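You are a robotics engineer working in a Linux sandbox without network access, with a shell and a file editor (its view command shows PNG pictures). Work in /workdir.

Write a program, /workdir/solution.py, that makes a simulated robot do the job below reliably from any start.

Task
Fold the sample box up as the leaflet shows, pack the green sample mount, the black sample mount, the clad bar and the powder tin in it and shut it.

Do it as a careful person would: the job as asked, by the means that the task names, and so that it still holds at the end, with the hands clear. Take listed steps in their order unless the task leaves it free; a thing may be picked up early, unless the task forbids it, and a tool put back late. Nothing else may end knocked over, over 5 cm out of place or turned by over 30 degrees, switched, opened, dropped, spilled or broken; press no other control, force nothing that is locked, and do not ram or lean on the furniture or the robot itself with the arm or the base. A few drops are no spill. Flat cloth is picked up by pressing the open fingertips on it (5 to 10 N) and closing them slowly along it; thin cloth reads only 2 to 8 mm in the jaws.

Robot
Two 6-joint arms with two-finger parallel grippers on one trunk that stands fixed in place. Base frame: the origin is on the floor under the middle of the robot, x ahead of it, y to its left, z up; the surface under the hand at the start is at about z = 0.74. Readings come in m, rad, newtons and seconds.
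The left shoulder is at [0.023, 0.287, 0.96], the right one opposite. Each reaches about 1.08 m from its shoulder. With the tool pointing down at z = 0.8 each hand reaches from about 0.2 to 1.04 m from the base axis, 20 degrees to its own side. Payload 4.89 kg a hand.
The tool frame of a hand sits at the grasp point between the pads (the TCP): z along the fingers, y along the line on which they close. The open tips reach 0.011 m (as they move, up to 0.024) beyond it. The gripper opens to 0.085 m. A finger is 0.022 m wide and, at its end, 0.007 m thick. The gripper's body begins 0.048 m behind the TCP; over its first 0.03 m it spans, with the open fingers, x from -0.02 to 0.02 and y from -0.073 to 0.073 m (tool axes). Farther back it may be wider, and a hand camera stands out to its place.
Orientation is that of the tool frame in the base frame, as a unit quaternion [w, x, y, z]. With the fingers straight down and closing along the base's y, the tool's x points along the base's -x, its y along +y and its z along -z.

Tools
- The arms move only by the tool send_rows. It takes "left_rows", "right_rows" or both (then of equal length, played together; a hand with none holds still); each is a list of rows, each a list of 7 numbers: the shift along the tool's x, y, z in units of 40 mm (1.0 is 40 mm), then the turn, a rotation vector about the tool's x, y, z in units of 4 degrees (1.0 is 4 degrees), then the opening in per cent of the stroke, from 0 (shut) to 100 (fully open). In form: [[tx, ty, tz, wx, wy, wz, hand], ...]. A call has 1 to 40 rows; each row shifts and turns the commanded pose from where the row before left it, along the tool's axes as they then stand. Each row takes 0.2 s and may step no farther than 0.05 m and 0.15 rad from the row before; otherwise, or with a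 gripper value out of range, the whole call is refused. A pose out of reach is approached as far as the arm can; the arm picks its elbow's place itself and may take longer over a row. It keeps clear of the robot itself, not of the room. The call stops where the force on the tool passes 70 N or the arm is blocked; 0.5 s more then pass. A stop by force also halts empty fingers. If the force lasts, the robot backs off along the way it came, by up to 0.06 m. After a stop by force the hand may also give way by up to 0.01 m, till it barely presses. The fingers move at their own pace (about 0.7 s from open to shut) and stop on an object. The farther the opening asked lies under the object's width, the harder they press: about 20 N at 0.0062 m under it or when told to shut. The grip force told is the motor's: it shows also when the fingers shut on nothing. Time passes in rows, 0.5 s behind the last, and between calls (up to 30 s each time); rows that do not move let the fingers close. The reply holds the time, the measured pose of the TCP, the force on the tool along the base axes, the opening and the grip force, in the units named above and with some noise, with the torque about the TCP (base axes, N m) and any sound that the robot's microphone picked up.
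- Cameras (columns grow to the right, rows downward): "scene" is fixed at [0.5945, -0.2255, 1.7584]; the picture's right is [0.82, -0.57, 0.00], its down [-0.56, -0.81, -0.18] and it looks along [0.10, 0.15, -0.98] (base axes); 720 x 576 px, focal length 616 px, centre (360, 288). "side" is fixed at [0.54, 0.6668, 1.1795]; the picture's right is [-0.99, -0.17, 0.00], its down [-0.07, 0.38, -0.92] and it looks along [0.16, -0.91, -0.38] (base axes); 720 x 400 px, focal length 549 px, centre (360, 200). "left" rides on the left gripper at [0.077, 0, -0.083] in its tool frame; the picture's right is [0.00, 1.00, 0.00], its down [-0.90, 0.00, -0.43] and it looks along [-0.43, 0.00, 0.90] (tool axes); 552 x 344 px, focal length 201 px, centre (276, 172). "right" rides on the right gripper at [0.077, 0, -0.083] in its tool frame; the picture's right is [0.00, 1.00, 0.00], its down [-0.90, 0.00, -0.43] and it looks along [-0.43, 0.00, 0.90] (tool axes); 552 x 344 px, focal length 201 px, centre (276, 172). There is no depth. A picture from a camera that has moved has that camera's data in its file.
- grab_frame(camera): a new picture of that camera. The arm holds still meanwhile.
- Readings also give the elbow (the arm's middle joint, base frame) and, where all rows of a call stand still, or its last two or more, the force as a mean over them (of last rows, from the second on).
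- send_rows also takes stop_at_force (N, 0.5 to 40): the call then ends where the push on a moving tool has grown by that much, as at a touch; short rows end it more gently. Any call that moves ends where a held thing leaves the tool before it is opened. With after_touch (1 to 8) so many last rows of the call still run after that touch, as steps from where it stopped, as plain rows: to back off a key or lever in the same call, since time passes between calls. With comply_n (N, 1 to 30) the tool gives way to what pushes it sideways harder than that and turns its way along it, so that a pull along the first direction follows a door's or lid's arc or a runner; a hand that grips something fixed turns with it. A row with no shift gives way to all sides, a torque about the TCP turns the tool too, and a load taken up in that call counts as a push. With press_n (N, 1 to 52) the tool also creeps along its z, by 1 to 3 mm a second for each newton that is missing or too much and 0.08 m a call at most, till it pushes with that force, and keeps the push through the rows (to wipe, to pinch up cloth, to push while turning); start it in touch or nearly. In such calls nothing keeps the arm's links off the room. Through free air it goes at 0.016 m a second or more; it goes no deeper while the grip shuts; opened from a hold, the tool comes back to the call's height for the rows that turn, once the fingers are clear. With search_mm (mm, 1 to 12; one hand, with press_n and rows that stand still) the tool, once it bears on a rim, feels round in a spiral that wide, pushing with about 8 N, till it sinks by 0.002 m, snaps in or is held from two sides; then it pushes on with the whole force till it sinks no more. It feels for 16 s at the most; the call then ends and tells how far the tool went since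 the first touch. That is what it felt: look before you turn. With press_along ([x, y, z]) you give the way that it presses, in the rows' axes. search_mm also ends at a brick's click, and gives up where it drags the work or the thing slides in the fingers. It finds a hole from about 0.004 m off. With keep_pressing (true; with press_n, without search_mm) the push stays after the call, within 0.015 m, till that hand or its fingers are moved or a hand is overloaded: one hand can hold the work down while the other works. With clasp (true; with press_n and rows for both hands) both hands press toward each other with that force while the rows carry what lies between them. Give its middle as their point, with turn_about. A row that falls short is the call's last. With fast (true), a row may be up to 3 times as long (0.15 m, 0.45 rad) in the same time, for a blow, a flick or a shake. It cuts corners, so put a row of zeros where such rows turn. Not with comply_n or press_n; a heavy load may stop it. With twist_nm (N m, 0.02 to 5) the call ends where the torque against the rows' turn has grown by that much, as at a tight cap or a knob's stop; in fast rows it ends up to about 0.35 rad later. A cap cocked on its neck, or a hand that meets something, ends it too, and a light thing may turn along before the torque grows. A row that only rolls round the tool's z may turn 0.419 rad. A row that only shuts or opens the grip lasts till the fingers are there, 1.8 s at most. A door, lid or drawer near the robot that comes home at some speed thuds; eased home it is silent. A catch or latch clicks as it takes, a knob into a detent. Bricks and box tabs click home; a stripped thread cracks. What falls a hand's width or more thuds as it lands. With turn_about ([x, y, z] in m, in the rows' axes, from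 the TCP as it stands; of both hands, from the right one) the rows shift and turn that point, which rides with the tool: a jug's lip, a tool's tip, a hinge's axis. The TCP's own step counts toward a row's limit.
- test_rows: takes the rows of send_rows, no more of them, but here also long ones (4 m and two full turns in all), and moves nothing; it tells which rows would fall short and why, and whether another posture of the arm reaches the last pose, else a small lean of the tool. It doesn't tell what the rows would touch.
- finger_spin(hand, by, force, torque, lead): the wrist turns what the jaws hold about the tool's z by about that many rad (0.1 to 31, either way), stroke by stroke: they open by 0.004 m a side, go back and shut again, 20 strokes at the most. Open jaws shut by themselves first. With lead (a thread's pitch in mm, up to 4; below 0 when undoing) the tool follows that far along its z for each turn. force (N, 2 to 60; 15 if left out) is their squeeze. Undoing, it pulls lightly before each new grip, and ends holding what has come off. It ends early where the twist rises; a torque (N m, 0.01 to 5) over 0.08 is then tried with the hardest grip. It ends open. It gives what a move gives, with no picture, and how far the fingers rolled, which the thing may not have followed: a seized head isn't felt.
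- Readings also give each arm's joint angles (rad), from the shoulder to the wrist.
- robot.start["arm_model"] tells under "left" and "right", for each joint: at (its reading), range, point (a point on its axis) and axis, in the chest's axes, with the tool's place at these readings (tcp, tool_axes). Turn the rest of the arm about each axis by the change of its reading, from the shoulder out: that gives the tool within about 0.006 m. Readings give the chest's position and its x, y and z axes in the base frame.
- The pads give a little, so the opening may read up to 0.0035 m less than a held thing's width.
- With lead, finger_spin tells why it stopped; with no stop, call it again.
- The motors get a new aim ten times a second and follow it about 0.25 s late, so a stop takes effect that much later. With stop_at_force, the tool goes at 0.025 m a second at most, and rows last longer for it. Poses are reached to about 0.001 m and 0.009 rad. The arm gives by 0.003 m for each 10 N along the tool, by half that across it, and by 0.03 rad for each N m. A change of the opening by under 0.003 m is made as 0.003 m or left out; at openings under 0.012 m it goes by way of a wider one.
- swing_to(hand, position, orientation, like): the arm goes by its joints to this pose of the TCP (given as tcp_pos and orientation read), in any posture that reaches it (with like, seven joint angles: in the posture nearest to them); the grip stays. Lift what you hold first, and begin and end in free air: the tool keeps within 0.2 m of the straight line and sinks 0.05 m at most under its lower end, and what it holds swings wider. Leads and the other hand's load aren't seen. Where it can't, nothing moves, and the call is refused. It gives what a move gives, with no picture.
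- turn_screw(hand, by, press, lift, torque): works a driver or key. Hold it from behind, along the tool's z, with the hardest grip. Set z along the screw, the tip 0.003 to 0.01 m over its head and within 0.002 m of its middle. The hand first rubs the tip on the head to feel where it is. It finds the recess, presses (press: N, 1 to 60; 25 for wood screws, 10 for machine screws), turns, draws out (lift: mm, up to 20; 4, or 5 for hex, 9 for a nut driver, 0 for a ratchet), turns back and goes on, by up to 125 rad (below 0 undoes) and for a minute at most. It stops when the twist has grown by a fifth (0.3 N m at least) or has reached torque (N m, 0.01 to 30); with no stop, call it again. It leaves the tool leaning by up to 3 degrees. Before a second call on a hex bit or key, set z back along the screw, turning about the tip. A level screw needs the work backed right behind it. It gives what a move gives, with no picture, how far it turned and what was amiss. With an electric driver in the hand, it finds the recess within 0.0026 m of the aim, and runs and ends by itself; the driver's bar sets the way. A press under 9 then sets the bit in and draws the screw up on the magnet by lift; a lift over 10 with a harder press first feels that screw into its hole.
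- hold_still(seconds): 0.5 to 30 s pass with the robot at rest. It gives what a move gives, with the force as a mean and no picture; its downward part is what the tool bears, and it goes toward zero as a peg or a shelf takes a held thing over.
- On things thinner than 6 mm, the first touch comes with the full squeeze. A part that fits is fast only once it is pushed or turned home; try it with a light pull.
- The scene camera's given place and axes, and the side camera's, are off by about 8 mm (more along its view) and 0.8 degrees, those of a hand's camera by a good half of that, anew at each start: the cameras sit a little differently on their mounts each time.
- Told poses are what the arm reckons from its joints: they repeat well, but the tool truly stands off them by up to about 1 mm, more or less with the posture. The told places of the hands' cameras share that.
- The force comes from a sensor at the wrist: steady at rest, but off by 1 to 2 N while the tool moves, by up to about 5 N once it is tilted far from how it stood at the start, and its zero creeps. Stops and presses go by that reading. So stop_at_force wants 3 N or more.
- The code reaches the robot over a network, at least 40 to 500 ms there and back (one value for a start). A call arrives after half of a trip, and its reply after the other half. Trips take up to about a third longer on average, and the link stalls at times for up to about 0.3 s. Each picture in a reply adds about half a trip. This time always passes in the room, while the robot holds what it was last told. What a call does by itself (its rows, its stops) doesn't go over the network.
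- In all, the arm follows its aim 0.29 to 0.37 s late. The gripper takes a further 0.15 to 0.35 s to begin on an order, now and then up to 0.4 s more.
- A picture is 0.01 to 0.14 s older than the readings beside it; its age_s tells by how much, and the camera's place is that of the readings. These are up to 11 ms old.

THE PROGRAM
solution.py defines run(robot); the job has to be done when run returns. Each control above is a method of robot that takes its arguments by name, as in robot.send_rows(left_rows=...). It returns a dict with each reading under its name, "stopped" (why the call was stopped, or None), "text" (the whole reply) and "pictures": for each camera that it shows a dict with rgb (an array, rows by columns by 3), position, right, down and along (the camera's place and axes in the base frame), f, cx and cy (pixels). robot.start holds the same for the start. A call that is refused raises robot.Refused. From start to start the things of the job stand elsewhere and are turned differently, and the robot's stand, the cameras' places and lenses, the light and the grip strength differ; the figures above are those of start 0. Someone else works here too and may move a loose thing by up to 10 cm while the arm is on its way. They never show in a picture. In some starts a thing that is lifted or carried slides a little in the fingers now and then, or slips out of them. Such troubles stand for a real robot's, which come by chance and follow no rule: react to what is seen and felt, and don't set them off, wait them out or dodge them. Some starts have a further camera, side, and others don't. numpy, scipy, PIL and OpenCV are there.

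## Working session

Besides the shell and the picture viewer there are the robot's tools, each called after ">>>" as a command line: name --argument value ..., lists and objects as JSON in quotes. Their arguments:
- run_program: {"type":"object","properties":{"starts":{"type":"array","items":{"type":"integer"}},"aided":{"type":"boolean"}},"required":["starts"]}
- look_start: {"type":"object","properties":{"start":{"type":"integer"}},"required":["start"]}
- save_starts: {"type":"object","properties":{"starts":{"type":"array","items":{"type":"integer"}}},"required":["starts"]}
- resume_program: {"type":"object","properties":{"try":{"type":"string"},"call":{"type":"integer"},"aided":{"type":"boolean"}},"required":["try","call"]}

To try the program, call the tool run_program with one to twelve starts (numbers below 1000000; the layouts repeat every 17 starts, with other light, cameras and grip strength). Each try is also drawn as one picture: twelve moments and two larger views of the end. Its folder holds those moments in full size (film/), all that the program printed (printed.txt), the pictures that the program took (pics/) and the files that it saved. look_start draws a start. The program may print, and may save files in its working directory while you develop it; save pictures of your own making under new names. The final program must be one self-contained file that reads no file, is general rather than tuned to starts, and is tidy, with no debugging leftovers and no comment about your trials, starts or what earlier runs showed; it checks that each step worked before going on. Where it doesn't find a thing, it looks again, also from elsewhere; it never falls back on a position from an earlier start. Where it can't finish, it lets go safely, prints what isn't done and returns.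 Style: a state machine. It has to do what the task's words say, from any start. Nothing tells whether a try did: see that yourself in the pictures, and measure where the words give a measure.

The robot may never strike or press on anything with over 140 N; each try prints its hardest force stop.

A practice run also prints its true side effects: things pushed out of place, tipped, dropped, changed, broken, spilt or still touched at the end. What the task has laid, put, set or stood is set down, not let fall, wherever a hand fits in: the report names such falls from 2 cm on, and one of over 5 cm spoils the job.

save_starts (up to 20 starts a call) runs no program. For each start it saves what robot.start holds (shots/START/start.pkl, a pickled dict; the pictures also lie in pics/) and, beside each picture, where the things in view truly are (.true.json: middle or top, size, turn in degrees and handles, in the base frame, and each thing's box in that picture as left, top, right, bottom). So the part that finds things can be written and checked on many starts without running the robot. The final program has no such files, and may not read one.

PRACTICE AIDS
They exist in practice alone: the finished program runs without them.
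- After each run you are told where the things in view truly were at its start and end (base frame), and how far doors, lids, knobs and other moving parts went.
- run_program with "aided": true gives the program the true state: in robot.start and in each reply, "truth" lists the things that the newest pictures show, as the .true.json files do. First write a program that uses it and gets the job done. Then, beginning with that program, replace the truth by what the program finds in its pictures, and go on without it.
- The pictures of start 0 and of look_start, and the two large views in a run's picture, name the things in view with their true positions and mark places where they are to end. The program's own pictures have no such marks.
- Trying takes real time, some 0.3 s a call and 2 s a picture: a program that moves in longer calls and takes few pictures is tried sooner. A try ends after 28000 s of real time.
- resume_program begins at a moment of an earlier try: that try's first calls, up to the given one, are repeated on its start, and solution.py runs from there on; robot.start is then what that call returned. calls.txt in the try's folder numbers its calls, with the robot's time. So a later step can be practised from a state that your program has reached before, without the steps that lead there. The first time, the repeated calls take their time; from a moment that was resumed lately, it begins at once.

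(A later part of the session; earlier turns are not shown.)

```bash
cd /workdir; cat src/10_head.py src/20_box.py src/40_robot.py src/45_plans.py
```

```text
"""Folds the sample box, packs the two mounts, the clad bar and the powder tin, and shuts it.

Lengths are in mm and angles in degrees. "Table" coordinates are those of the robot's base, with
z = 0 on the table top. "Box" coordinates have their origin under the middle of the box's floor,
x toward the lid and y to the left of that.
"""
import re
from collections import Counter, namedtuple
from functools import cached_property
from itertools import product

import cv2
import numpy as np
from scipy.spatial.transform import Rotation

TABLE_TOP = np.array([0.0, 0.0, 740.0])
X, Y, Z = np.eye(3)


# ---------------------------------------------------------------- geometry

def vec(*values):
    return np.array(values, float)


def unit(v):
    return np.asarray(v, float) / np.linalg.norm(v, axis=-1, keepdims=True)


def sin(angle):
    return np.sin(np.radians(angle))


def cos(angle):
    return np.cos(np.radians(angle))


def wrap(angle):
    return (angle + 180.0) % 360.0 - 180.0


def ramp(values, low, high):
    return np.clip((values - low) / (high - low), 0, 1)


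def heading(angle):
    return vec(cos(angle), sin(angle), 0)


def bearing(v):
    return float(np.degrees(np.arctan2(v[1], v[0])))


def turn(axis, angle):
    x, y, z = unit(axis)
    k = np.array([[0, -z, y], [z, 0, -x], [-y, x, 0]])
    return np.eye(3) + sin(angle) * k + (1 - cos(angle)) * k @ k


def from_base(point):
    return np.asarray(point, float) * 1000.0 - TABLE_TOP


def inside(outline, points):
    """Which of the points lie within the polygon."""
    x, y = points[..., 0, None], points[..., 1, None]
    (x0, y0), (x1, y1) = outline[:, :2].T, np.roll(outline[:, :2], -1, 0).T
    crossing = ((y0 > y) != (y1 > y)) & (x < x0 + (y - y0) * (x1 - x0) / (y1 - y0 + 1e-9))
    return crossing.sum(-1) % 2 == 1


class Place(namedtuple("Place", "x y yaw")):
    """Where something stands on the table."""

    @property
    def origin(self):
        return vec(self.x, self.y, 0)

    @property
    def axes(self):
        return turn(Z, self.yaw)

    def to_table(self, points):
        return np.asarray(points, float) @ self.axes.T + self.origin

    def from_table(self, points):
        return (np.asarray(points, float) - self.origin) @ self.axes


# ---------------------------------------------------------------- the box

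CARD = 3.0
Panel = namedtuple("Panel", "parent hinge way outline")


def mirrored(half):
    return half + [(x, -y) for x, y in reversed(half)]


def box_panels():
    """The panels of the flat blank, each with its hinge and the way it runs from there."""
    table = {
        "floor": (None, (0, 0), (1, 0), mirrored([(-77.5, 92.5), (77.5, 92.5)])),
        "front wall": ("floor", (-76.5, 0), (-1, 0), mirrored([(-116.5, 93), (-75.5, 93)])),
        "wall top": ("front wall", (-115.5, 0), (-1, 0), mirrored([(-123.5, 89), (-114.5, 89)])),
        "inner wall": ("wall top", (-122.5, 0), (-1, 0), mirrored(
            [(-159.5, 33), (-162.5, 35), (-162.5, 66), (-159.5, 68), (-159.5, 86.5), (-121.5, 89)])),
        "back wall": ("floor", (76.5, 0), (1, 0), mirrored([(75.5, 92), (116.5, 92)])),
        "lid": ("back wall", (115.5, 0), (1, 0), mirrored([(114.5, 88), (259.7, 88)])),
        "flap": ("lid", (258.5, 0), (1, 0), mirrored([(257.5, 84.6), (290.3, 69.5)])),
    }
    wing = [(120.5, 86), (127.7, 99.7), (139.8, 110.2), (155.5, 118.3), (241, 118.3), (253.6, 86)]
    for side, s in (("left", 1), ("right", -1)):
        table[side + " side"] = ("floor", (0, 91.5 * s), (0, s), [
            (-74, 90.5 * s), (-74, 131 * s), (74, 131 * s), (74, 90.5 * s)])
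        table[side + " wing"] = ("lid", (195, 87 * s), (0, s), [(x, y * s) for x, y in wing])
        for end, e, length in (("front", -1, 50.5), ("back", 1, 47.3)):
            ear = [(72, 95), (72, 129), (73 + 0.6 * length, 129), (73 + length, 119), (73 + length, 95)]
            table[f"{side} {end} ear"] = (
                side + " side", (73 * e, 110 * s), (e, 0), [(x * e, y * s) for x, y in ear])
    return {name: Panel(parent, vec(*hinge, CARD / 2), vec(*way, 0),
                        np.array([(x, y, CARD / 2) for x, y in outline]))
            for name, (parent, hinge, way, outline) in table.items()}


PANELS = box_panels()
SLOTS = [np.array([(-72, 32 * s), (-72, 69 * s), (-67.5, 69 * s), (-67.5, 32 * s)]) for s in (1, -1)]
FLAT = dict.fromkeys(PANELS, 0.0)


def panel_frames(place, folds):
    """For each panel the rotation and shift that take it from the flat blank to the table."""
    frames = {"floor": (place.axes, place.origin)}
    for name, panel in PANELS.items():
        if panel.parent:
            axes, shift = frames[panel.parent]
            fold = turn(np.cross(panel.way, Z), folds[name])
            frames[name] = (axes @ fold, shift + axes @ (panel.hinge - fold @ panel.hinge))
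    return frames


def on_blank(points):
    return np.any([inside(panel.outline, points) for panel in PANELS.values()], 0)


def rim_points(spacing=4.0):
    """Points along the rims of the panels: panel, point, way along, way out, if at a slot, if cut."""
    rims = [(name, panel.outline[:, :2], 1) for name, panel in PANELS.items()]
    rims += [("floor", slot, -1) for slot in SLOTS]
    found = []
    for name, outline, sense in rims:
        for a, b in zip(outline, np.roll(outline, -1, 0)):
            length = np.linalg.norm(b - a)
            along = vec(*(b - a) / length, 0)
            out = np.cross(along, Z)
            if inside(outline, (a + b) / 2 + 0.3 * out[:2]) == (sense > 0):
                out = -out
            for s in np.arange(3.0 + (length - 6) % spacing / 2, length - 2.9, spacing):
                found.append((name, vec(*a, CARD / 2) + along * s, along, out, sense < 0))
    names, points, along, out, slot = map(np.array, zip(*found))
    return names, points, along, out, slot, slot | ~on_blank(points + 0.3 * out)


RIM_PANEL, RIM_POINT, RIM_ALONG, RIM_OUT, RIM_SLOT, RIM_CUT = rim_points()
RIM_INDEX = np.array([list(PANELS).index(name) for name in RIM_PANEL])


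def folded_rims(place, folds):
    """The rim points on the table, and the axes of the panel that each belongs to."""
    frames = panel_frames(place, folds)
    axes = np.array([frames[name][0] for name in PANELS])[RIM_INDEX]
    shifts = np.array([frames[name][1] for name in PANELS])[RIM_INDEX]
    return np.einsum("nij,nj->ni", axes, RIM_POINT) + shifts, axes


def card_between(place, folds, eye, points):
    """How white the card looks that hides each point from the eye; 0 where none does.

    Card is the whiter the more it faces up toward the light.
    """
    nearest, white = np.ones(len(points)), np.zeros(len(points))
    for name, (axes, shift) in panel_frames(place, folds).items():
        a, b = (eye - shift) @ axes, (points - shift) @ axes
        side = np.sign(a[2] - CARD / 2)
        s = ((1 + side) * CARD / 2 - a[2]) / (b[:, 2] - a[2] + 1e-9)
        hit = (s > 0) & (s < nearest)
        hit[hit] = inside(PANELS[name].outline, a + s[hit, None] * (b[hit] - a))
        nearest[hit], white[hit] = s[hit], whiteness(side * axes[2, 2])
    return white


def whiteness(upward):
    return 0.2 + 0.8 * ramp(upward, 0.1, 0.7)

# ---------------------------------------------------------------- the robot

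HANDS = ("left", "right")
OTHER = {"left": "right", "right": "left"}
SIDE = {"left": 1, "right": -1}
STROKE = 85.3
BACK_EDGE = (-11, 0, 0)
Pose = namedtuple("Pose", "point axes opening step", defaults=(0.0, 40.0))
TABLE = Place(0, 0, 0)


class Trouble(Exception):
    """A step did not go as it should."""


def tip_length(opening):
    """How far the fingertips reach beyond the TCP."""
    return float(np.sqrt(57.5 ** 2 - (opening / 2 - 5.7) ** 2) - 33)


def down(camera, lean=0.0, toward=None):
    """Tool axes with the fingers down, the camera on this heading and the wrist leaning."""
    x = heading(camera)
    return turn(np.cross(Z, heading(camera if toward is None else toward)), lean) \
        @ np.stack([x, np.cross(-Z, x), -Z], 1)


def tip_pose(place, point, axes, opening=0.0, edge=(0, 0, 0)):
    """The pose that brings the fingertips (or one edge of them) to a point, in a place's axes."""
    axes = place.axes @ axes
    return Pose(place.to_table(point) - axes @ (vec(*edge) + Z * tip_length(opening)), axes, opening)


def raised(pose, by):
    return pose._replace(point=pose.point + Z * by)


def slow(step, *poses):
    return [pose._replace(step=step) for pose in poses]


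def gripper_balls(pose):
    """Balls (x, y, z, radius) that roughly fill the gripper and its camera."""
    tip, half = tip_length(pose.opening), pose.opening / 2
    balls = [(77, 0, -90, 24), (0, 0, -85, 36), (0, 0, -115, 40), (0, 0, -155, 40)]
    for s in (1, -1):
        balls += [(x, s * (half + 3.5), tip - z, 6.5) for x in (5, -5) for z in (6, 15)]
        balls += [(0, s * (half + 5), tip - 28, 13)]
        balls += [(0, s * ((half + 11) * (1 - t) + (46 + half / 5) * t), (tip - 44) * (1 - t) - 62 * t, 18)
                  for t in (0, 0.33, 0.67, 1)]
    balls = np.array(balls)
    return np.c_[pose.point + balls[:, :3] @ pose.axes.T, balls[:, 3]]


class Arm:
    """The kinematics of one arm, to tell what it reaches and where its links then are."""

    JOINTS = [0, 1, 3, 4, 5, 6]

    def __init__(self, start, hand):
        model = start["arm_model"][hand]
        chest = from_base(start["chest position"])
        self.zero, self.limits, points, self.ways = (
            np.array(model[key])[self.JOINTS] for key in ("at", "range", "point", "axis"))
        self.points = chest + 1000 * points
        self.tool = Pose(chest + 1000 * np.array(model["tcp"]),
                         Rotation.from_matrix(np.array(model["tool_axes"]).T).as_matrix())

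    def chain(self, angles):
        """The tool's place and axes at these joint angles, and each joint's place and axis."""
        axes, shift, points, ways = np.eye(3), np.zeros(3), [], []
        for point, way, angle in zip(self.points, self.ways, np.degrees(angles - self.zero)):
            points.append(axes @ point + shift)
            ways.append(axes @ way)
            joint = turn(ways[-1], angle)
            axes, shift = joint @ axes, joint @ (shift - points[-1]) + points[-1]
        return axes @ self.tool.point + shift, axes @ self.tool.axes, np.array(points), np.array(ways)

    def solve(self, pose):
        """Joint angles for the pose with the elbow well bent, or None."""
        angles = self.zero
        for _ in range(30):
            point, axes, points, ways = self.chain(angles)
            miss = np.r_[pose.point - point, 300 * Rotation.from_matrix(pose.axes @ axes.T).as_rotvec()]
            if np.abs(miss).max() < 0.5:
                return angles if angles[2] > 0.3 else None
            slopes = np.vstack([np.cross(ways, point - points).T, 300 * ways.T])
            change = slopes.T @ np.linalg.solve(slopes @ slopes.T + 10 * np.eye(6), miss)
            angles = np.clip(angles + change / max(1, np.abs(change).max() / 0.4),
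                             self.limits[:, 0] + 0.1, self.limits[:, 1] - 0.1)
        return None

    def within_reach(self, pose):
        """The pose, drawn back toward the shoulder as far as it takes to reach it."""
        back = unit((self.points[0] - pose.point) * (1, 1, 0))
        drawn = (pose._replace(point=pose.point + back * by) for by in range(0, 160, 20))
        return next((near for near in drawn if self.solve(near) is not None), pose)

    def balls(self, angles):
        """Balls that roughly fill the links."""
        point, axes, joints, _ = self.chain(angles)
        across, wrist = unit(joints[1] - joints[0]), point - 242 * axes[:, 2]
        links = [(joints[1], joints[2] + 131 * across, 58), (joints[2] + 131 * across, joints[2], 58),
                 (joints[2], joints[3], 44), (joints[3] - 15 * across, joints[4], 42),
                 (joints[4] + 30 * unit(joints[4] - wrist), wrist, 42),
                 (wrist - 25 * axes[:, 2], point - 170 * axes[:, 2], 42)]
        return np.array([(*(a + (b - a) * t), radius) for a, b, radius in links
                         for t in np.linspace(0, 1, int(np.linalg.norm(b - a) / 35) + 2)])


class Hands:
    """Moves the two hands through poses given in table coordinates."""

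    GIVE = vec(0.2, 0.2, 0.4)  # mm per newton along the tool's axes

    def __init__(self, robot):
        self.robot = robot
        self.reply = robot.start
        self.arms = {hand: Arm(robot.start, hand) for hand in HANDS}
        self.aim = {hand: self.measured(hand) for hand in HANDS}
        self.clicks = 0

    def measured(self, hand):
        w, *xyz = self.reply[hand + "_orientation"]
        return Pose(from_base(self.reply[hand + "_tcp_pos"]), Rotation.from_quat([*xyz, w]).as_matrix(),
                    min(self.opening(hand), STROKE))

    def opening(self, hand):
        return max(0.0, 1000 * self.reply[hand + "_opening"])

    def force(self, hand):
        return np.array(self.reply[hand + "_contact_force"])

    def tip(self, hand, edge=(0, 0, 0)):
        pose = self.measured(hand)
        return pose.point + pose.axes @ (vec(*edge) + Z * tip_length(pose.opening))

    def balls(self, hand):
        angles = np.array(self.reply[hand + "_joint angles"])[Arm.JOINTS]
        return np.vstack([self.arms[hand].balls(angles), gripper_balls(self.measured(hand))])

    def take_aim(self, hand, loaded=True):
        """Reckons the arm's aim anew from where the tool is and what pushes it."""
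        point, axes, *_ = self.measured(hand)
        if loaded:
            point = point - axes @ (self.GIVE * (axes.T @ self.force(hand)))
        self.aim[hand] = Pose(point, axes, self.aim[hand].opening)

    def listen(self, reply):
        self.clicks += sum(line.count("click") for line in reply["text"].split("\n") if "heard" in line)
        return reply

    def picture(self, camera):
        return self.listen(self.robot.grab_frame(camera=camera))["pictures"][camera]

    def wait(self, seconds):
        self.reply = self.listen(self.robot.hold_still(seconds=seconds))

    def row_poses(self, ways):
        """Cuts the ways into rows; hands that move together keep step from pose to pose."""
        now, rows = {hand: self.aim[hand] for hand in ways}, []
        for k in range(max(map(len, ways.values()))):
            goal = {hand: way[min(k, len(way) - 1)] for hand, way in ways.items()}
            twist = {h: Rotation.from_matrix(now[h].axes.T @ goal[h].axes).as_rotvec() for h in ways}
            count = int(np.ceil(max(max(np.linalg.norm(goal[h].point - now[h].point) / goal[h].step,
                                        np.linalg.norm(twist[h]) / 0.13, 1) for h in ways) - 1e-6))
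            for t in np.arange(1, count + 1) / count:
                rows.append({h: Pose(now[h].point + t * (goal[h].point - now[h].point),
                                     now[h].axes @ Rotation.from_rotvec(t * twist[h]).as_matrix(),
                                     now[h].opening + t * (goal[h].opening - now[h].opening))
                             for h in ways})
            now = goal
        return rows

    def row(self, hand, pose):
        last, self.aim[hand] = self.aim[hand], pose
        twist = Rotation.from_matrix(last.axes.T @ pose.axes).as_rotvec()
        return [*map(float, last.axes.T @ (pose.point - last.point) / 40),
                *map(float, np.degrees(twist) / 4), float(np.clip(100 * pose.opening / STROKE, 0, 100))]

    def move_both(self, ways, holding=False, **options):
        """Plays the ways. Tells whether a touch, or the loss of what the hand is holding, cut them short.

        Card that merely slides off the fingers also stops a call; the ways then go on from there.
        """
        rows = self.row_poses(ways)
        for first in range(0, len(rows), 40):
            steps = {hand + "_rows": [self.row(hand, row[hand]) for row in rows[first:first + 40]] for hand in ways}
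            self.reply = self.listen(self.robot.send_rows(**steps, **options))
            stop = self.reply["stopped"]
            meant = {hand: self.aim[hand].point for hand in ways}
            if stop or "press_n" in options:
                for hand in ways:
                    self.take_aim(hand)
            if stop and "left the tool" in stop:
                played = sum(map(int, re.findall(r"stopped in row (\d+)", self.reply["text"])[:1]))
                rest = rows[np.clip(first + played - 1, first, len(rows) - 1):]
                return holding or self.move_both({hand: [row[hand] for row in rest] for hand in ways}, **options)
            if stop and "changed" in stop and "stop_at_force" in options:
                return True
            if stop:
                raise Trouble(stop)
            for hand in ways:
                if "press_n" not in options and np.linalg.norm(self.measured(hand).point - meant[hand]) > 35:
                    self.take_aim(hand)
                    raise Trouble(f"the {hand} hand fell short")
        return False

    def move(self, hand, *poses, **options):
        return self.move_both({hand: poses}, **options)

    def shift(self, hand, by, step=40.0, **options):
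        pose = self.aim[hand]
        return self.move(hand, pose._replace(point=pose.point + by, step=step), **options)

    def feel(self, hand, by, force=4.0):
        """Moves gently until something is touched; tells whether it was."""
        return self.shift(hand, by, 3.0, stop_at_force=force)

    def lower(self, **goals):
        """Brings the hands down gently through what should be free air."""
        if self.move_both({hand: slow(5, goal) for hand, goal in goals.items()}, stop_at_force=7):
            raise Trouble("the fingers came down on something")

    def grip(self, hand, opening, rows=4):
        self.move(hand, *[self.aim[hand]._replace(opening=opening)] * rows)

    def press(self, hand, force, shift=(0, 0, 0)):
        """Presses straight down, and keeps pressing until the hand is moved."""
        pose = self.aim[hand]
        self.move(hand, *[pose._replace(point=pose.point + shift)] * 6, press_n=force, keep_pressing=True,
                  press_along=[float(v) for v in pose.axes.T @ -Z])

    def travel_way(self, hand, goal, height):
        """Up, across with the fingertips at least this high, and down to the goal."""
        start, end = (self.arms[hand].within_reach(raised(pose, max(0, height + 6 - gripper_balls(pose)[4:, 2].min())))
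                      for pose in (self.aim[hand]._replace(step=40.0), goal._replace(step=40.0)))
        middle = Pose((start.point + end.point) / 2, down(180), end.opening)
        if Rotation.from_matrix(start.axes.T @ end.axes).magnitude() > 2.0:
            return [start, middle, end, goal]
        return [start, end, end, goal]

    def travel(self, height, **goals):
        self.move_both({hand: self.travel_way(hand, goal, height) for hand, goal in goals.items()})
        for hand in goals:
            if np.linalg.norm(self.measured(hand).point - self.aim[hand].point) > 2.5:
                self.take_aim(hand, loaded=False)
                self.move(hand, goals[hand])


# ---------------------------------------------------------------- planning

PIVOT = vec(30, 0, 0)
WORK_SPACE = np.array([(-200, -165, 0), (325, -165, 0), (325, 165, 0), (-200, 165, 0)], float)
CARRY_HEIGHT = 49.0
UNDER_LID = 32.0
Grasp = namedtuple("Grasp", "hand width camera lean")


def stations(table):
    """Where the box is worked on: with its front over the table's edge, and with its lid in reach."""
    x, y = np.clip(600, table.front + 100, table.front + 125), min(-150, table.line - 170)
    return Place(x, y, 5), Place(min(x, 600), y, 5)


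def between(start, end, count):
    """Places that take the blank from one place to another, turning it about its pivot."""
    a, b = start.to_table(PIVOT), end.to_table(PIVOT)
    return [about_pivot(a + t * (b - a), start.yaw + t * wrap(end.yaw - start.yaw))
            for t in np.arange(1, count + 1) / count]


def about_pivot(point, yaw):
    return Place(*(point - turn(Z, yaw) @ PIVOT)[:2], wrap(yaw))


def strokes(start, goal):
    """The places between strokes. A wide turn is made on the spot, with the lid going round the right."""
    twist = (goal.yaw - start.yaw + 150) % 360 - 150
    if abs(twist) <= 45:
        return [goal]
    spot, count = goal.to_table(PIVOT) - 25 * Y, int(np.ceil(abs(twist) / 55))
    there = int(np.linalg.norm(start.to_table(PIVOT) - spot) < 50)
    return [about_pivot(spot, start.yaw + twist * k / count) for k in range(there, count)] + [goal]


def drag_grips(start, goal, table, arms):
    """Where and how each hand presses on the flat blank to drag it.

    A large panel rubs on the table far from the finger and is hard to turn, so the ears come first.
    """
    halfway = between(start, goal, 2)[0].yaw
    axes = {hand: down(90 * s - halfway, 15, 145 * s - halfway) for hand, s in SIDE.items()}
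    ears = np.array([(95 * e, 111 * s, 0) for e in (1, -1) for s in (1, -1)], float)
    paths = np.array([place.to_table(ears) for place in [start] + between(start, goal, 4)])
    ears = [ears[k] for k in np.argsort(paths[..., 1].mean(0)) if paths[:, k, 0].min() > table.front + 45]
    if len(ears) > 1:
        grips = {"left": (ears[-1], axes["left"]), "right": (ears[0], axes["right"])}
        angles = [arms[hand].solve(tip_pose(place, *grips[hand])) for hand in HANDS for place in (start, goal)]
        if all(a is not None and a[2] > 0.7 for a in angles):
            return grips
    return {hand: (PIVOT + heading(90 * s - halfway) * 105, axes[hand]) for hand, s in SIDE.items()}


def room_needed(box, folds, goals, works):
    """The part of the table that the blank sweeps on its way and that the fingers need round it."""
    places = [box]
    for goal in goals:
        places += between(places[-1], goal, 12)
    return Area.within([outline for place in places for outline in folded_outlines(place, folds)]
                       + [place.to_table(WORK_SPACE) for place in works])


def carried(pose, start, end):
    """The pose, moved along with something that goes from one place to another."""
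    return pose._replace(point=end.to_table(start.from_table(pose.point)),
                         axes=end.axes @ start.axes.T @ pose.axes)


def grasp_pose(grasp, place, lift=0.0, spread=0.0):
    """The hand at an item, the lowest edge of its fingertips just over the item's foot."""
    axes = down(grasp.camera, grasp.lean)
    pose = tip_pose(place, Z * (3.5 + 11 * abs(sin(grasp.lean)) + lift), axes, grasp.width)
    return pose._replace(opening=min(grasp.width + spread, STROKE))


def grasp_poses(grasp, place, foot=0.0):
    """The poses that need room when an item is taken up or set down: over it, round it and on it."""
    return [grasp_pose(grasp, place, lift, spread) for lift, spread in ((75, 18), (foot, 18), (foot, 0))]


def grasps(shape, leans):
    """Ways to take an item; the camera's heading counts from the item's own."""
    if shape.is_round:
        ways = [(shape.width, camera) for camera in range(0, 360, 15)]
    else:
        ways = [(shape.width, 0), (shape.width, 180), (shape.length, 90), (shape.length, 270)]
    return [Grasp(hand, width, camera, lean) for hand in HANDS for width, camera in ways for lean in leans]


class Surroundings:
    """What a hand has to keep clear of while it moves one item."""

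    def __init__(self, arms, table, clutter, box, folds, others):
        self.arms, self.table, self.clutter = arms, table, clutter
        solids = [other.points(-depth) for other in others for depth in (0, 9, 18)]
        self.points = np.vstack([folded_rims(box, folds)[0], *solids])
        self.standing = self.points[self.points[:, 2] > 5]

    def table_room(self, spots):
        """How far each spot on the table is from anything, the table's edge included."""
        things = np.linalg.norm(spots[:, None, :2] - self.points[:, :2], axis=2).min(1)
        return np.min([things, self.clutter.distance(spots), spots[:, 0] - self.table.front], 0)

    def hand_room(self, pose):
        """The gripper's least distance from anything. Clutter, its height unknown, counts less higher up."""
        balls = gripper_balls(pose)
        middles, radii = balls[:, :3], balls[:, 3]
        things = np.linalg.norm(middles[:, None] - self.standing, axis=2).min(1)
        clutter = self.clutter.distance(middles) + 0.6 * np.maximum(middles[:, 2] - radii - 25, 0)
        return (np.minimum(things, clutter) - radii).min()

    def arm_fits(self, hand, pose):
        """Whether the arm reaches the pose without winding up its wrist or nearing the wall."""
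        angles = self.arms[hand].solve(pose) if abs(wrap(bearing(pose.axes[:, 0]))) > 55 else None
        if angles is None:
            return False
        balls = np.vstack([self.arms[hand].balls(angles), gripper_balls(pose)])
        return (balls[:, 1] - np.minimum(1.6 * balls[:, 3], balls[:, 3] + 15)).min() > self.table.wall

    def choose(self, options, least=1.0):
        """Of (choice, hand, poses, cost), the roomiest and cheapest choice that the arm can do."""
        rooms = [min(self.hand_room(pose) for pose in poses) for _, _, poses, _ in options]
        for k in np.argsort([cost - min(room, 20) for (*_, cost), room in zip(options, rooms)]):
            choice, hand, poses, _ = options[k]
            if rooms[k] > least and all(self.arm_fits(hand, pose) for pose in poses):
                return choice
        return None


def grasp_cost(grasp, place, box):
    """Upright grasps across the narrow way, by the hand on that side, come first."""
    across = SIDE[grasp.hand] * (place.y - box.y) < -60
    return abs(grasp.lean) / 4 + grasp.width / 10 + 25 * across \
        + abs(wrap(place.yaw + grasp.camera - 180)) / 40
```

```bash
cd /workdir; sed -n 1,480p src/50_job.py
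```

```text
# ---------------------------------------------------------------- the job

REST = {"left": Pose(vec(330, 400, 260), down(180)), "right": Pose(vec(310, -360, 260), down(180))}
Hold = namedtuple("Hold", "hand x y camera lean toward force")
HOLD_FLOOR = {hand: Hold(hand, 35, 45 * s, 90 * s, 12, 90 * s, 48) for hand, s in SIDE.items()}
HOLD_FRONT = {hand: Hold(hand, -32, 40 * s, 135 * s, 22, 140 * s, 30) for hand, s in SIDE.items()}
HOLD_LID = Hold("left", 150, 40, 90, 15, 135, 48)

# A crease is made by bending a panel as far as `bend`; it then springs back to about `rest`.
Crease = namedtuple("Crease", "hand hold length bend rest least")
CREASES = {
    "right side": Crease("right", HOLD_FLOOR["left"], 39.5, 152, 90, 72),
    "left side": Crease("left", HOLD_FLOOR["right"], 39.5, 152, 90, 72),
    "right wing": Crease("right", HOLD_LID, 31.3, 70, 39, 27),
}

# A panel of the lid is pinched at a point, by fingers that come from a heading on the flat blank.
# It is then led through stages: the angles of the back wall, the lid and the panel, and a wait.
Bend = namedtuple("Bend", "hand panel point come stages")
BENDS = {
    "back wall": Bend("right", "right wing", (160, -102), -60, [
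        (93, 0, 68, 7), (52, 0, 68, 0), (45, 50, 68, 5), (48, 27, 64, 0)]),
    "right wing": Bend("right", "right wing", (221, -105), -30, [(49, 27, 124, 7), (49, 27, 66, 0)]),
    "left wing": Bend("left", "left wing", (221, 105), 30, [(49, 27, 124, 7), (49, 27, 66, 0)]),
    "flap": Bend("right", "flap", (274, -28), -26, [(42, -6, 124, 7), (42, 12, 68, 0)]),
}
ROLLED = {"front wall": 53.0, "wall top": 58.0, "inner wall": 28.0}
LOCKED = {"front wall": 89.0, "wall top": 88.0, "inner wall": 93.0}
SHUT = {"back wall": 90.0, "lid": 92.0, "flap": 90.0, "left wing": 88.0, "right wing": 88.0}
AJAR = {"back wall": 87.0, "lid": 80.0, "flap": 80.0, "left wing": 88.0, "right wing": 88.0}
SPRUNG = {"back wall": 52.0, "lid": 45.0, "flap": 98.0, "left wing": 66.0, "right wing": 66.0}
RECOVER = ("recover",)


def ears(side):
    return [side + " back ear", side + " front ear"]


def on_lid(back, lid, along, inward):
    """The x and z of a point that lies along the lid and inward of it, in box coordinates."""
    return (76.5 + 39 * cos(back) + along * cos(back + lid) - inward * sin(back + lid),
            1.5 + 39 * sin(back) + along * sin(back + lid) + inward * cos(back + lid))


class Job:
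    """The state machine. Each state acts and looks; what is then known decides on the next state."""

    TRIES = {"place": 14, "pack": 12, "find_items": 20, "lock_front": 5}

    def __init__(self, robot):
        self.hands = Hands(robot)
        self.errors = {camera: np.zeros(6) for camera in (*HANDS, "scene")}
        self.box = self.table = self.clutter = self.fixtures = None
        self.holding = self.carrying = self.unconfirmed = None
        self.folds = dict(FLAT)
        self.guesses = [{}]
        self.items, self.doubted = {}, []
        self.faint, self.fallen, self.sought, self.done = set(), set(), set(), set()
        self.visits = Counter()

    def run(self):
        state = self.next_state()
        while state and self.visits[state] < self.TRIES.get(state[0], 4):
            self.visits[state] += 1
            try:
                getattr(self, state[0])(*state[1:])
                state = self.next_state()
            except (Trouble, self.hands.robot.Refused) as trouble:
                print(f"{' '.join(state)}: {trouble}")
                if state != RECOVER:
                    state, self.visits[RECOVER] = RECOVER, 0
        self.withdraw()
        if state:
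            print(f"Gave up at '{' '.join(state)}'. Not done: {', '.join(self.left_to_do())}.")
        else:
            print("The box is folded, packed and shut.")

    def next_state(self):
        if self.table is None:
            return ("survey",)
        if "shut" in self.done:
            return None
        if self.missing():
            return ("find_items",)
        state = self.next_fold() or next((("pack", name) for name in ITEMS if not self.packed(name)), ("shut",))
        if state == ("shut",) and self.folds["flap"] < 80 and self.slope() < 110 and self.visits["squeeze_flap",] < 3:
            state = ("squeeze_flap",)
        if any(map(self.in_box, ITEMS)):
            return state
        if state[0] != "pack":
            room = self.room_needed()
            for name, item in self.items.items():
                if room.distance(item.points()).min() < 4 and self.visits["park", name] < 4:
                    return ("park", name)
        return state if self.well_placed(state) else ("place", *state)

    def next_fold(self):
        def creased(name):
            return self.folds[name] >= CREASES[name].least

        if "lock" not in self.done:
            for side in ("right", "left"):
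                if not creased(side + " side") and max(self.folds[ear] for ear in ears(side)) < 45:
                    return ("crease", side + " side")
            for side in ("left", "right"):
                if side not in self.done:
                    return ("turn_ears", side)
            return ("lock_front",) if self.folds["wall top"] > 35 else ("roll_front",)
        if any(map(self.in_box, ITEMS)):
            return None
        if self.slope() < 25:
            return ("bend", "back wall") if creased("right wing") else ("crease", "right wing")
        for name in ("right wing", "left wing", "flap"):
            if name not in self.done or self.folds[name] < 50:
                return ("bend", name if self.slope() > 60 else "back wall")
        return ("bend", "flap") if self.slope() > 66 and self.visits["bend", "flap"] < 3 else None

    def slope(self):
        """The lid's angle to the table: 0 when it lies flat, 180 when it is shut."""
        return self.folds["back wall"] + self.folds["lid"]

    def station(self, state):
        at_edge, near = stations(self.table)
        return near if "lock" in self.done and state[0] not in ("pack", "shut") else at_edge

    def is_flat(self):
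        return max(self.folds.values()) < 30

    def well_placed(self, state):
        """Whether the box is near enough its station. Only the flat blank can be turned."""
        goal = self.station(state)
        off = vec(self.box.x - goal.x, self.box.y - goal.y, wrap(self.box.yaw - goal.yaw) * self.is_flat())
        strict = self.is_flat() and self.visits[("place", *state)] < 10
        return (np.abs(off) < ((10, 20, 6) if strict else (15, 32, 10))).all()

    def room_needed(self):
        works = stations(self.table)
        return room_needed(self.box, self.folds, strokes(self.box, works[0]), works)

    def missing(self):
        return [name for name in ITEMS if name not in self.items]

    def others(self, *names):
        return [item for name, item in self.items.items() if name not in names]

    def in_box(self, name):
        return "lock" in self.done and name in self.items \
            and (np.abs(self.box.from_table(self.items[name].origin)[:2]) < (74, 90)).all()

    def packed(self, name):
        return name in self.done and self.in_box(name)

    def shapes(self, name):
        """The ways in which an item may lie."""
        if self.packed(name):
            return [self.items[name].shape]
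        return [ITEMS[name]] + ITEMS[name].tumbled() * (name in self.fallen)

    def doubt(self, name):
        """Has the item looked for elsewhere next time, unless all the table has been searched for it in vain."""
        if name not in self.sought:
            self.doubted.append(self.items[name])

    def left_to_do(self):
        folding = ["folding the box"] if self.table is None or self.next_fold() else []
        return folding + [f"packing the {name}" for name in ITEMS if not self.packed(name)] + ["shutting the box"]

    # ------------------------------------------------------------ looking

    def view(self, camera):
        picture = self.hands.picture(camera)
        return View(camera, picture, self.errors[camera], np.vstack([self.hands.balls(hand) for hand in HANDS]))

    def expect(self, folds, *mishaps):
        """Notes what the next moves should make of these folds, and what else they might."""
        self.guesses = [folds, *mishaps, {name: self.folds[name] for name in folds}]
        self.folds.update(folds)

    def look(self, *hands):
        """Finds the box near its last place, and measures the folds that may have changed."""
        views = [self.view(camera) for camera in (*hands, "scene")]
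        fit = self.measure(views, self.box)
        if fit.match < 0.6:
            fit = best([fit, self.measure(views, self.box_in(views[-1]).place)])
        if fit.match < 0.5 or fit.doubt > 1.0:
            raise Trouble("the box is not as expected")
        self.box_moved(fit.place)
        self.folds = fit.folds
        self.guesses = [{name: fit.folds[name] for name in ("back wall", "lid") if fit.folds[name] > 25}]
        return views[-1]

    def box_in(self, scene):
        """How the scene shows the box, which may have been pushed or moved."""
        fits = []
        for guess in self.guesses:
            folds = {**self.folds, **guess}
            found = search_box(scene, folds, self.box, 150, self.box.yaw + np.arange(-60, 61, 3))
            places = [Place(x, y, found.yaw) for x, y, _ in spots_round(found, 12, 12)] if found else []
            fits += [fit_box([scene], place, folds, list(guess)) for place in [self.box] + places]
        return best(fits)

    def measure(self, views, place):
        """The best fit that comes of the guesses; a good one ends the search."""
        fits = []
        for guess in self.guesses:
            fits.append(fit_folds(views, place, {**self.folds, **guess}, list(guess)))
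            if fits[-1].match > 0.68:
                break
        return best(fits)

    def box_moved(self, place):
        for name in list(filter(self.in_box, ITEMS)):
            shape, was = self.items[name]
            x, y, _ = place.to_table(self.box.from_table(was.origin))
            self.items[name] = Item(shape, Place(x, y, was.yaw + place.yaw - self.box.yaw))
        self.box = place

    def look_for_items(self, view, names, spots=None):
        """Searches the view for these items, wherever it looks down steeply and at nothing that is known."""
        front, wall, line = self.table
        if spots is None:
            spots = table_spots(4, (front, front + 500), (wall, min(line + 250, 450)))
        spots = spots[unit(view.eye - spots - 10 * Z)[:, 2] > cos(50)]
        finder = ItemFinder(view, self.box, self.folds)
        finder.rule_out(self.others(*names) + self.doubted)
        if self.fixtures:
            spots = spots[self.fixtures.distance(spots) > 8]
            finder.rule_out_area(self.fixtures)
        found = finder.search({name: self.shapes(name) for name in names}, spots)
        for name, item in found.items():
            if name not in self.items or np.linalg.norm(item.origin - self.items[name].origin) > 10:
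                self.done.discard(name)
        self.items.update(found)
        return len(found) == len(names)

    def map_table(self, scene):
        """Checks where the items are, looks for those that have gone, and maps what else stands about.

        A faint item, which it took a hand's camera to find, is not given up because the scene fails to show it.
        """
        finder, lost = ItemFinder(scene, self.box, self.folds), self.missing()
        for name, item in list(self.items.items()):
            found = finder.near(item)
            if found and not self.packed(name):
                self.items[name] = found
            elif not found and finder.shows(item):
                lost.append(name)
                if not self.packed(name) and name not in self.faint:
                    del self.items[name]
        if lost:
            self.look_for_items(scene, lost)
        self.clutter = find_clutter(scene, self.table, self.box, self.folds, self.items.values())
        if self.fixtures is None and not self.missing():
            self.fixtures = self.clutter

    def survey(self):
        """Finds the flat blank, learns from it how the cameras sit, and maps the table."""
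        self.hands.travel(240, **REST)
        scene = self.view("scene")
        place = search_box(scene, FLAT) or self.search_with_hands(lambda view: search_box(view, FLAT))
        if place is None:
            raise Trouble("the blank is not in sight")
        self.box = fit_box([scene], place, FLAT).place
        yaw = (self.box.yaw + 90) % 180 - 90 + 10 * (self.visits["survey",] - 1)
        middle = Place(*self.box.to_table((60, 0, 0))[:2], yaw)
        spots = {"right": [((-40, -40, 130), down(-90, 8, 180)), ((-110, 0, 140), down(180, 5))],
                 "left": [((-70, 60, 140), down(90, 15, 135)), ((-130, 10, 140), down(180, 15, 135))]}
        views = [scene]
        for hand in spots:
            for point, axes in spots[hand]:
                self.hands.travel(130, **{hand: tip_pose(middle, point, axes)})
                views.append(self.view(hand))
            self.hands.travel(180, **{hand: REST[hand]})
        places = [search_box(view, FLAT, self.box, 80, self.box.yaw + np.arange(-4, 5, 2)) for view in views]
        if None in places:
            raise Trouble("a camera does not show the blank")
        box, errors, sound = calibrate(views, places)
        if not sound:
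            raise Trouble("the cameras do not agree on the blank")
        self.box, self.errors = box, errors
        scene = self.view("scene")
        self.table = find_table(scene, box)
        if self.table is None:
            raise Trouble("the table's edges are not in sight")
        self.map_table(scene)

    def search_with_hands(self, find):
        """Looks over the table with the hands' cameras until `find` finds something."""
        front = self.table.front if self.table else 480
        for hand, spots in (("left", [(60, 60), (60, -120)]), ("right", [(60, -380), (220, -380), (60, -220)])):
            for x, y in spots:
                self.hands.travel(200, **{hand: tip_pose(TABLE, (front + x, y, 200), down(180, 10))})
                found = find(self.view(hand))
                if found:
                    break
            self.hands.travel(200, **{hand: REST[hand]})
            if found:
                return found
        return None

    def overview(self):
        self.let_go(to_rest=True)
        self.map_table(self.look())

    def find_items(self):
        self.overview()
        if self.missing():
            self.faint.update(self.missing())
            if not self.search_with_hands(lambda view: self.look_for_items(view, self.missing())):
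                self.sought.update(self.missing())
                self.doubted.clear()
                raise Trouble("not in sight: " + ", ".join(self.missing()))
            self.clutter = find_clutter(self.view("scene"), self.table, self.box, self.folds, self.items.values())

    # ------------------------------------------------------------ holding and moving the box

    def at(self, point, axes, opening=0.0, edge=(0, 0, 0), step=40.0):
        return tip_pose(self.box, point, axes, opening, edge)._replace(step=step)

    def headroom(self):
        """A height at which fingertips pass over the box."""
        return max(70.0, folded_rims(self.box, self.folds)[0][:, 2].max() + 20)

    def let_go(self, to_rest=False):
        """Takes both hands off the box, each to its own side."""
        self.holding = None
        height = max(self.headroom(), 175 * to_rest)
        x, y, _ = self.box.to_table(PIVOT)
        aside = {hand: tip_pose(TABLE, (min(x, 680), max(y + 200 * s, self.table.wall + 210), height + 20), down(180))
                 for hand, s in SIDE.items()}
        self.hands.travel(height, **(REST if to_rest else aside))

    def hold(self, hold):
        """Pins the box to the table with one hand's shut fingers."""
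        if self.holding == hold:
            return
        self.let_go()
        axes = down(hold.camera, hold.lean, hold.toward)
        self.hands.travel(self.headroom(), **{hold.hand: self.at((hold.x, hold.y, 60), axes)})
        self.look(*HANDS)
        self.hands.move(hold.hand, self.at((hold.x, hold.y, 60), axes))
        self.hands.lower(**{hold.hand: self.at((hold.x, hold.y, 9), axes)})
        self.hands.press(hold.hand, hold.force)
        self.hands.press(hold.hand, hold.force, self.hands.force(hold.hand) * (0.4, 0.4, 0))
        if self.hands.force(hold.hand)[2] < 0.7 * hold.force or self.hands.tip(hold.hand)[2] > 10:
            raise Trouble("the box is not pinned down")
        self.holding = hold

    def place(self, *next_state):
        """One stroke that slides the box toward its station: with two hands while it is flat."""
        goal = strokes(self.box, self.station(next_state))[0]
        self.let_go()
        if self.is_flat():
            fingers = drag_grips(self.box, goal, self.table, self.hands.arms)
        else:
            fingers = {"left": (vec(20, 0, 0), down(120, 15))}
        self.hands.travel(self.headroom(), **{
            hand: self.at(point + 60 * Z, axes) for hand, (point, axes) in fingers.items()})
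        self.look(*fingers)
        self.hands.move_both({hand: [self.at(point + z * Z, axes) for z in (60, 40)]
                              for hand, (point, axes) in fingers.items()})
        self.hands.lower(**{hand: self.at(point + 11 * Z, axes) for hand, (point, axes) in fingers.items()})
        for hand in fingers:
            if not self.hands.feel(hand, -12 * Z):
                raise Trouble("no card under the finger")
        way = between(self.box, goal, 16)
        self.hands.move_both({hand: [carried(raised(self.hands.aim[hand], -5), self.box, place)._replace(step=8)
                                     for place in [self.box] + way] for hand in fingers})
        self.box_moved(way[12])
        self.hands.move_both({hand: slow(4, raised(self.hands.aim[hand], 16)) for hand in fingers})
        self.let_go()
        self.box_moved(self.box_in(self.view("scene")).place)
        self.look(*HANDS)

    # ------------------------------------------------------------ folding

    def hover(self, hand, pose):
        """Brings the hand over its work and looks at the box from there."""
        self.hands.travel(self.headroom(), **{hand: pose})
        before = self.box
        self.look(*HANDS)
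        if np.linalg.norm(self.box.origin - before.origin) > 12 or abs(wrap(self.box.yaw - before.yaw)) > 8:
            raise Trouble("the box has moved")
        self.hands.take_aim(hand, loaded=False)

    def feel_edge(self, hand, edge, way, expected):
        """Feels inward for a cut edge of the card; tells how far outside `expected` it lies."""
        off = 6.0
        for _ in range(3):
            touched = self.hands.feel(hand, -(off + 6) * self.box.axes @ way)
            off = (self.box.from_table(self.hands.tip(hand, edge)) - expected) @ way
            if off < 2.5:
                break
        if touched and abs(off) < 3.5:
            return off
        raise Trouble("the card's edge is not where it was seen")

    def crease(self, name):
        """Lifts a panel by its edge, gets under it, and bends it over far enough to stay up."""
        crease, hands = CREASES[name], self.hands
        hand, length, way = crease.hand, crease.length, PANELS[name].way
        hinge, axes, grip, before = PANELS[name].hinge * (1, 1, 0), down(bearing(way)), length - 7, self.folds[name]

        def at(out, z, step):
            return self.at(hinge + way * out + Z * z, axes, 0, BACK_EDGE, step)

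        def arc(angles, radius, step):
            return [at(radius * cos(a) + 1.3 * sin(a), 1.5 + radius * sin(a) - 1.3 * cos(a), step) for a in angles]

        self.hold(crease.hold)
        self.hover(hand, at(length + 6, 60, 40))
        self.expect({name: crease.rest, **{ear: -19.0 for ear in PANELS if PANELS[ear].parent == name}})
        hands.move(hand, at(length + 6, 40, 20))
        hands.lower(**{hand: at(length + 6, 6, 5)})
        if not hands.feel(hand, -10 * Z) or abs(hands.tip(hand)[2]) > 2.8:
            raise Trouble("no bare table beside the " + name)
        hinge[2] = hands.tip(hand)[2]
        hands.move(hand, at(length + 6, 4, 5))
        hands.take_aim(hand, loaded=False)
        hands.move(hand, at(length + 6, 1.1 if before < 12 else 0.3, 3))
        if before < 12:
            hinge += way * self.feel_edge(hand, BACK_EDGE, way, hinge + way * length)
            hands.move(hand, at(length, 0.3, 3), at(grip, 0.2, 3), *arc((8, 16, 24, 32, 40), grip, 3),
                       at(length + 4, 0.6 * length, 10), at(length + 4, 5, 10), at(length + 3, 0.3, 4))
        bend = min(crease.bend + 8 * (self.visits["crease", name] - 1) * (before > crease.rest / 2), 172)
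        hands.move(hand, at(grip + 2, 0.3, 3), *arc((10, 20, 30, *np.linspace(45, min(bend, 90), 4)), grip, 3))
        if hands.tip(hand)[2] < grip - 7:
            raise Trouble("the finger is caught under the " + name)
        if bend < 110:
            hands.wait(7)
            hands.move(hand, at(length + 2, grip, 8), at(length + 2, 60, 20))
        else:
            height = 1.5 + length * sin(bend) - 1.5 * cos(bend)
            hands.move(hand, *arc([110], grip, 5), *arc([125], grip + 1, 5), *arc([138], grip + 3, 5),
                       at(-length - 1, height + 1, 3), at(-length - 1, height - 2, 3))
            hands.wait(3)
            hands.shift(hand, Z * np.clip(1.3 * (hinge[2] + height - hands.tip(hand)[2]), -5, 5))
            hands.wait(4)
            hands.move(hand, at(6 - length, length + 8, 8), at(6 - length, 65, 20))
        self.hover(hand, at(length - 10, 70, 40))

    def turn_ears(self, hand):
        """Swings the two ears of one side in across the box, then sets the side upright again."""
        s, hands = SIDE[hand], self.hands
        axes, side, before = down(90 * s), hand + " side", dict(self.folds)

        def at(end, angle, gap=0.0, z=20.0, step=10.0):
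            along, across = vec(end * cos(angle), -s * sin(angle), 0), vec(end * sin(angle), s * cos(angle), 0)
            off = CARD / 2 + gap + 7 * abs(across[0]) + 11 * abs(across[1])
            return self.at(vec(73 * end, 91.5 * s, z) + 33 * along + off * across, axes, step=step)

        self.hold(HOLD_FLOOR[OTHER[hand]])
        self.hover(hand, self.at((0, 120 * s, 70), axes))
        self.expect(dict.fromkeys([side, *ears(hand)], 90.0))
        for ear, end in zip(ears(hand), (1, -1)):
            if before[ear] < 68:
                start = np.clip(before[ear] - 26, -60, -35) if before[ear] < 40 else before[ear] - 30
                hands.move(hand, at(end, start, 12, 65, 40))
                hands.lower(**{hand: at(end, start, 12)})
                hands.move(hand, *[at(end, angle) for angle in np.linspace(start + 5, 157, 14)])
                hands.wait(5)
                hands.move(hand, *[at(end, angle, step=15) for angle in (130, 100, 70)], at(end, 70, z=65, step=20))
        hands.move(hand, *[self.at((0, y * s, z), axes, 0, BACK_EDGE, step) for y, z, step in (
            (107.5, 65, 40), (107.5, 30, 15), (89.3, 31.5, 4), (107.5, 30, 10), (107.5, 65, 20))])
        self.hover(hand, self.at((0, 110 * s, 80), axes))
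        if min(self.folds[name] for name in [side, *ears(hand)]) >= 68:
            self.done.add(hand)

    def roll_front(self):
        """Lifts the front strip, which overhangs the table, and rolls it over the ears."""
        hands, axes, hinge = self.hands, down(180), vec(-76.5, 0, 0)

        def at(x, z, step):
            return self.at(hinge + vec(x + 76.5, 0, z), axes, 0, BACK_EDGE, step)

        self.hold(HOLD_FLOOR["left"])
        self.hover("right", at(-166, 70, 40))
        flat = self.folds["front wall"] < 8
        self.expect(ROLLED)
```

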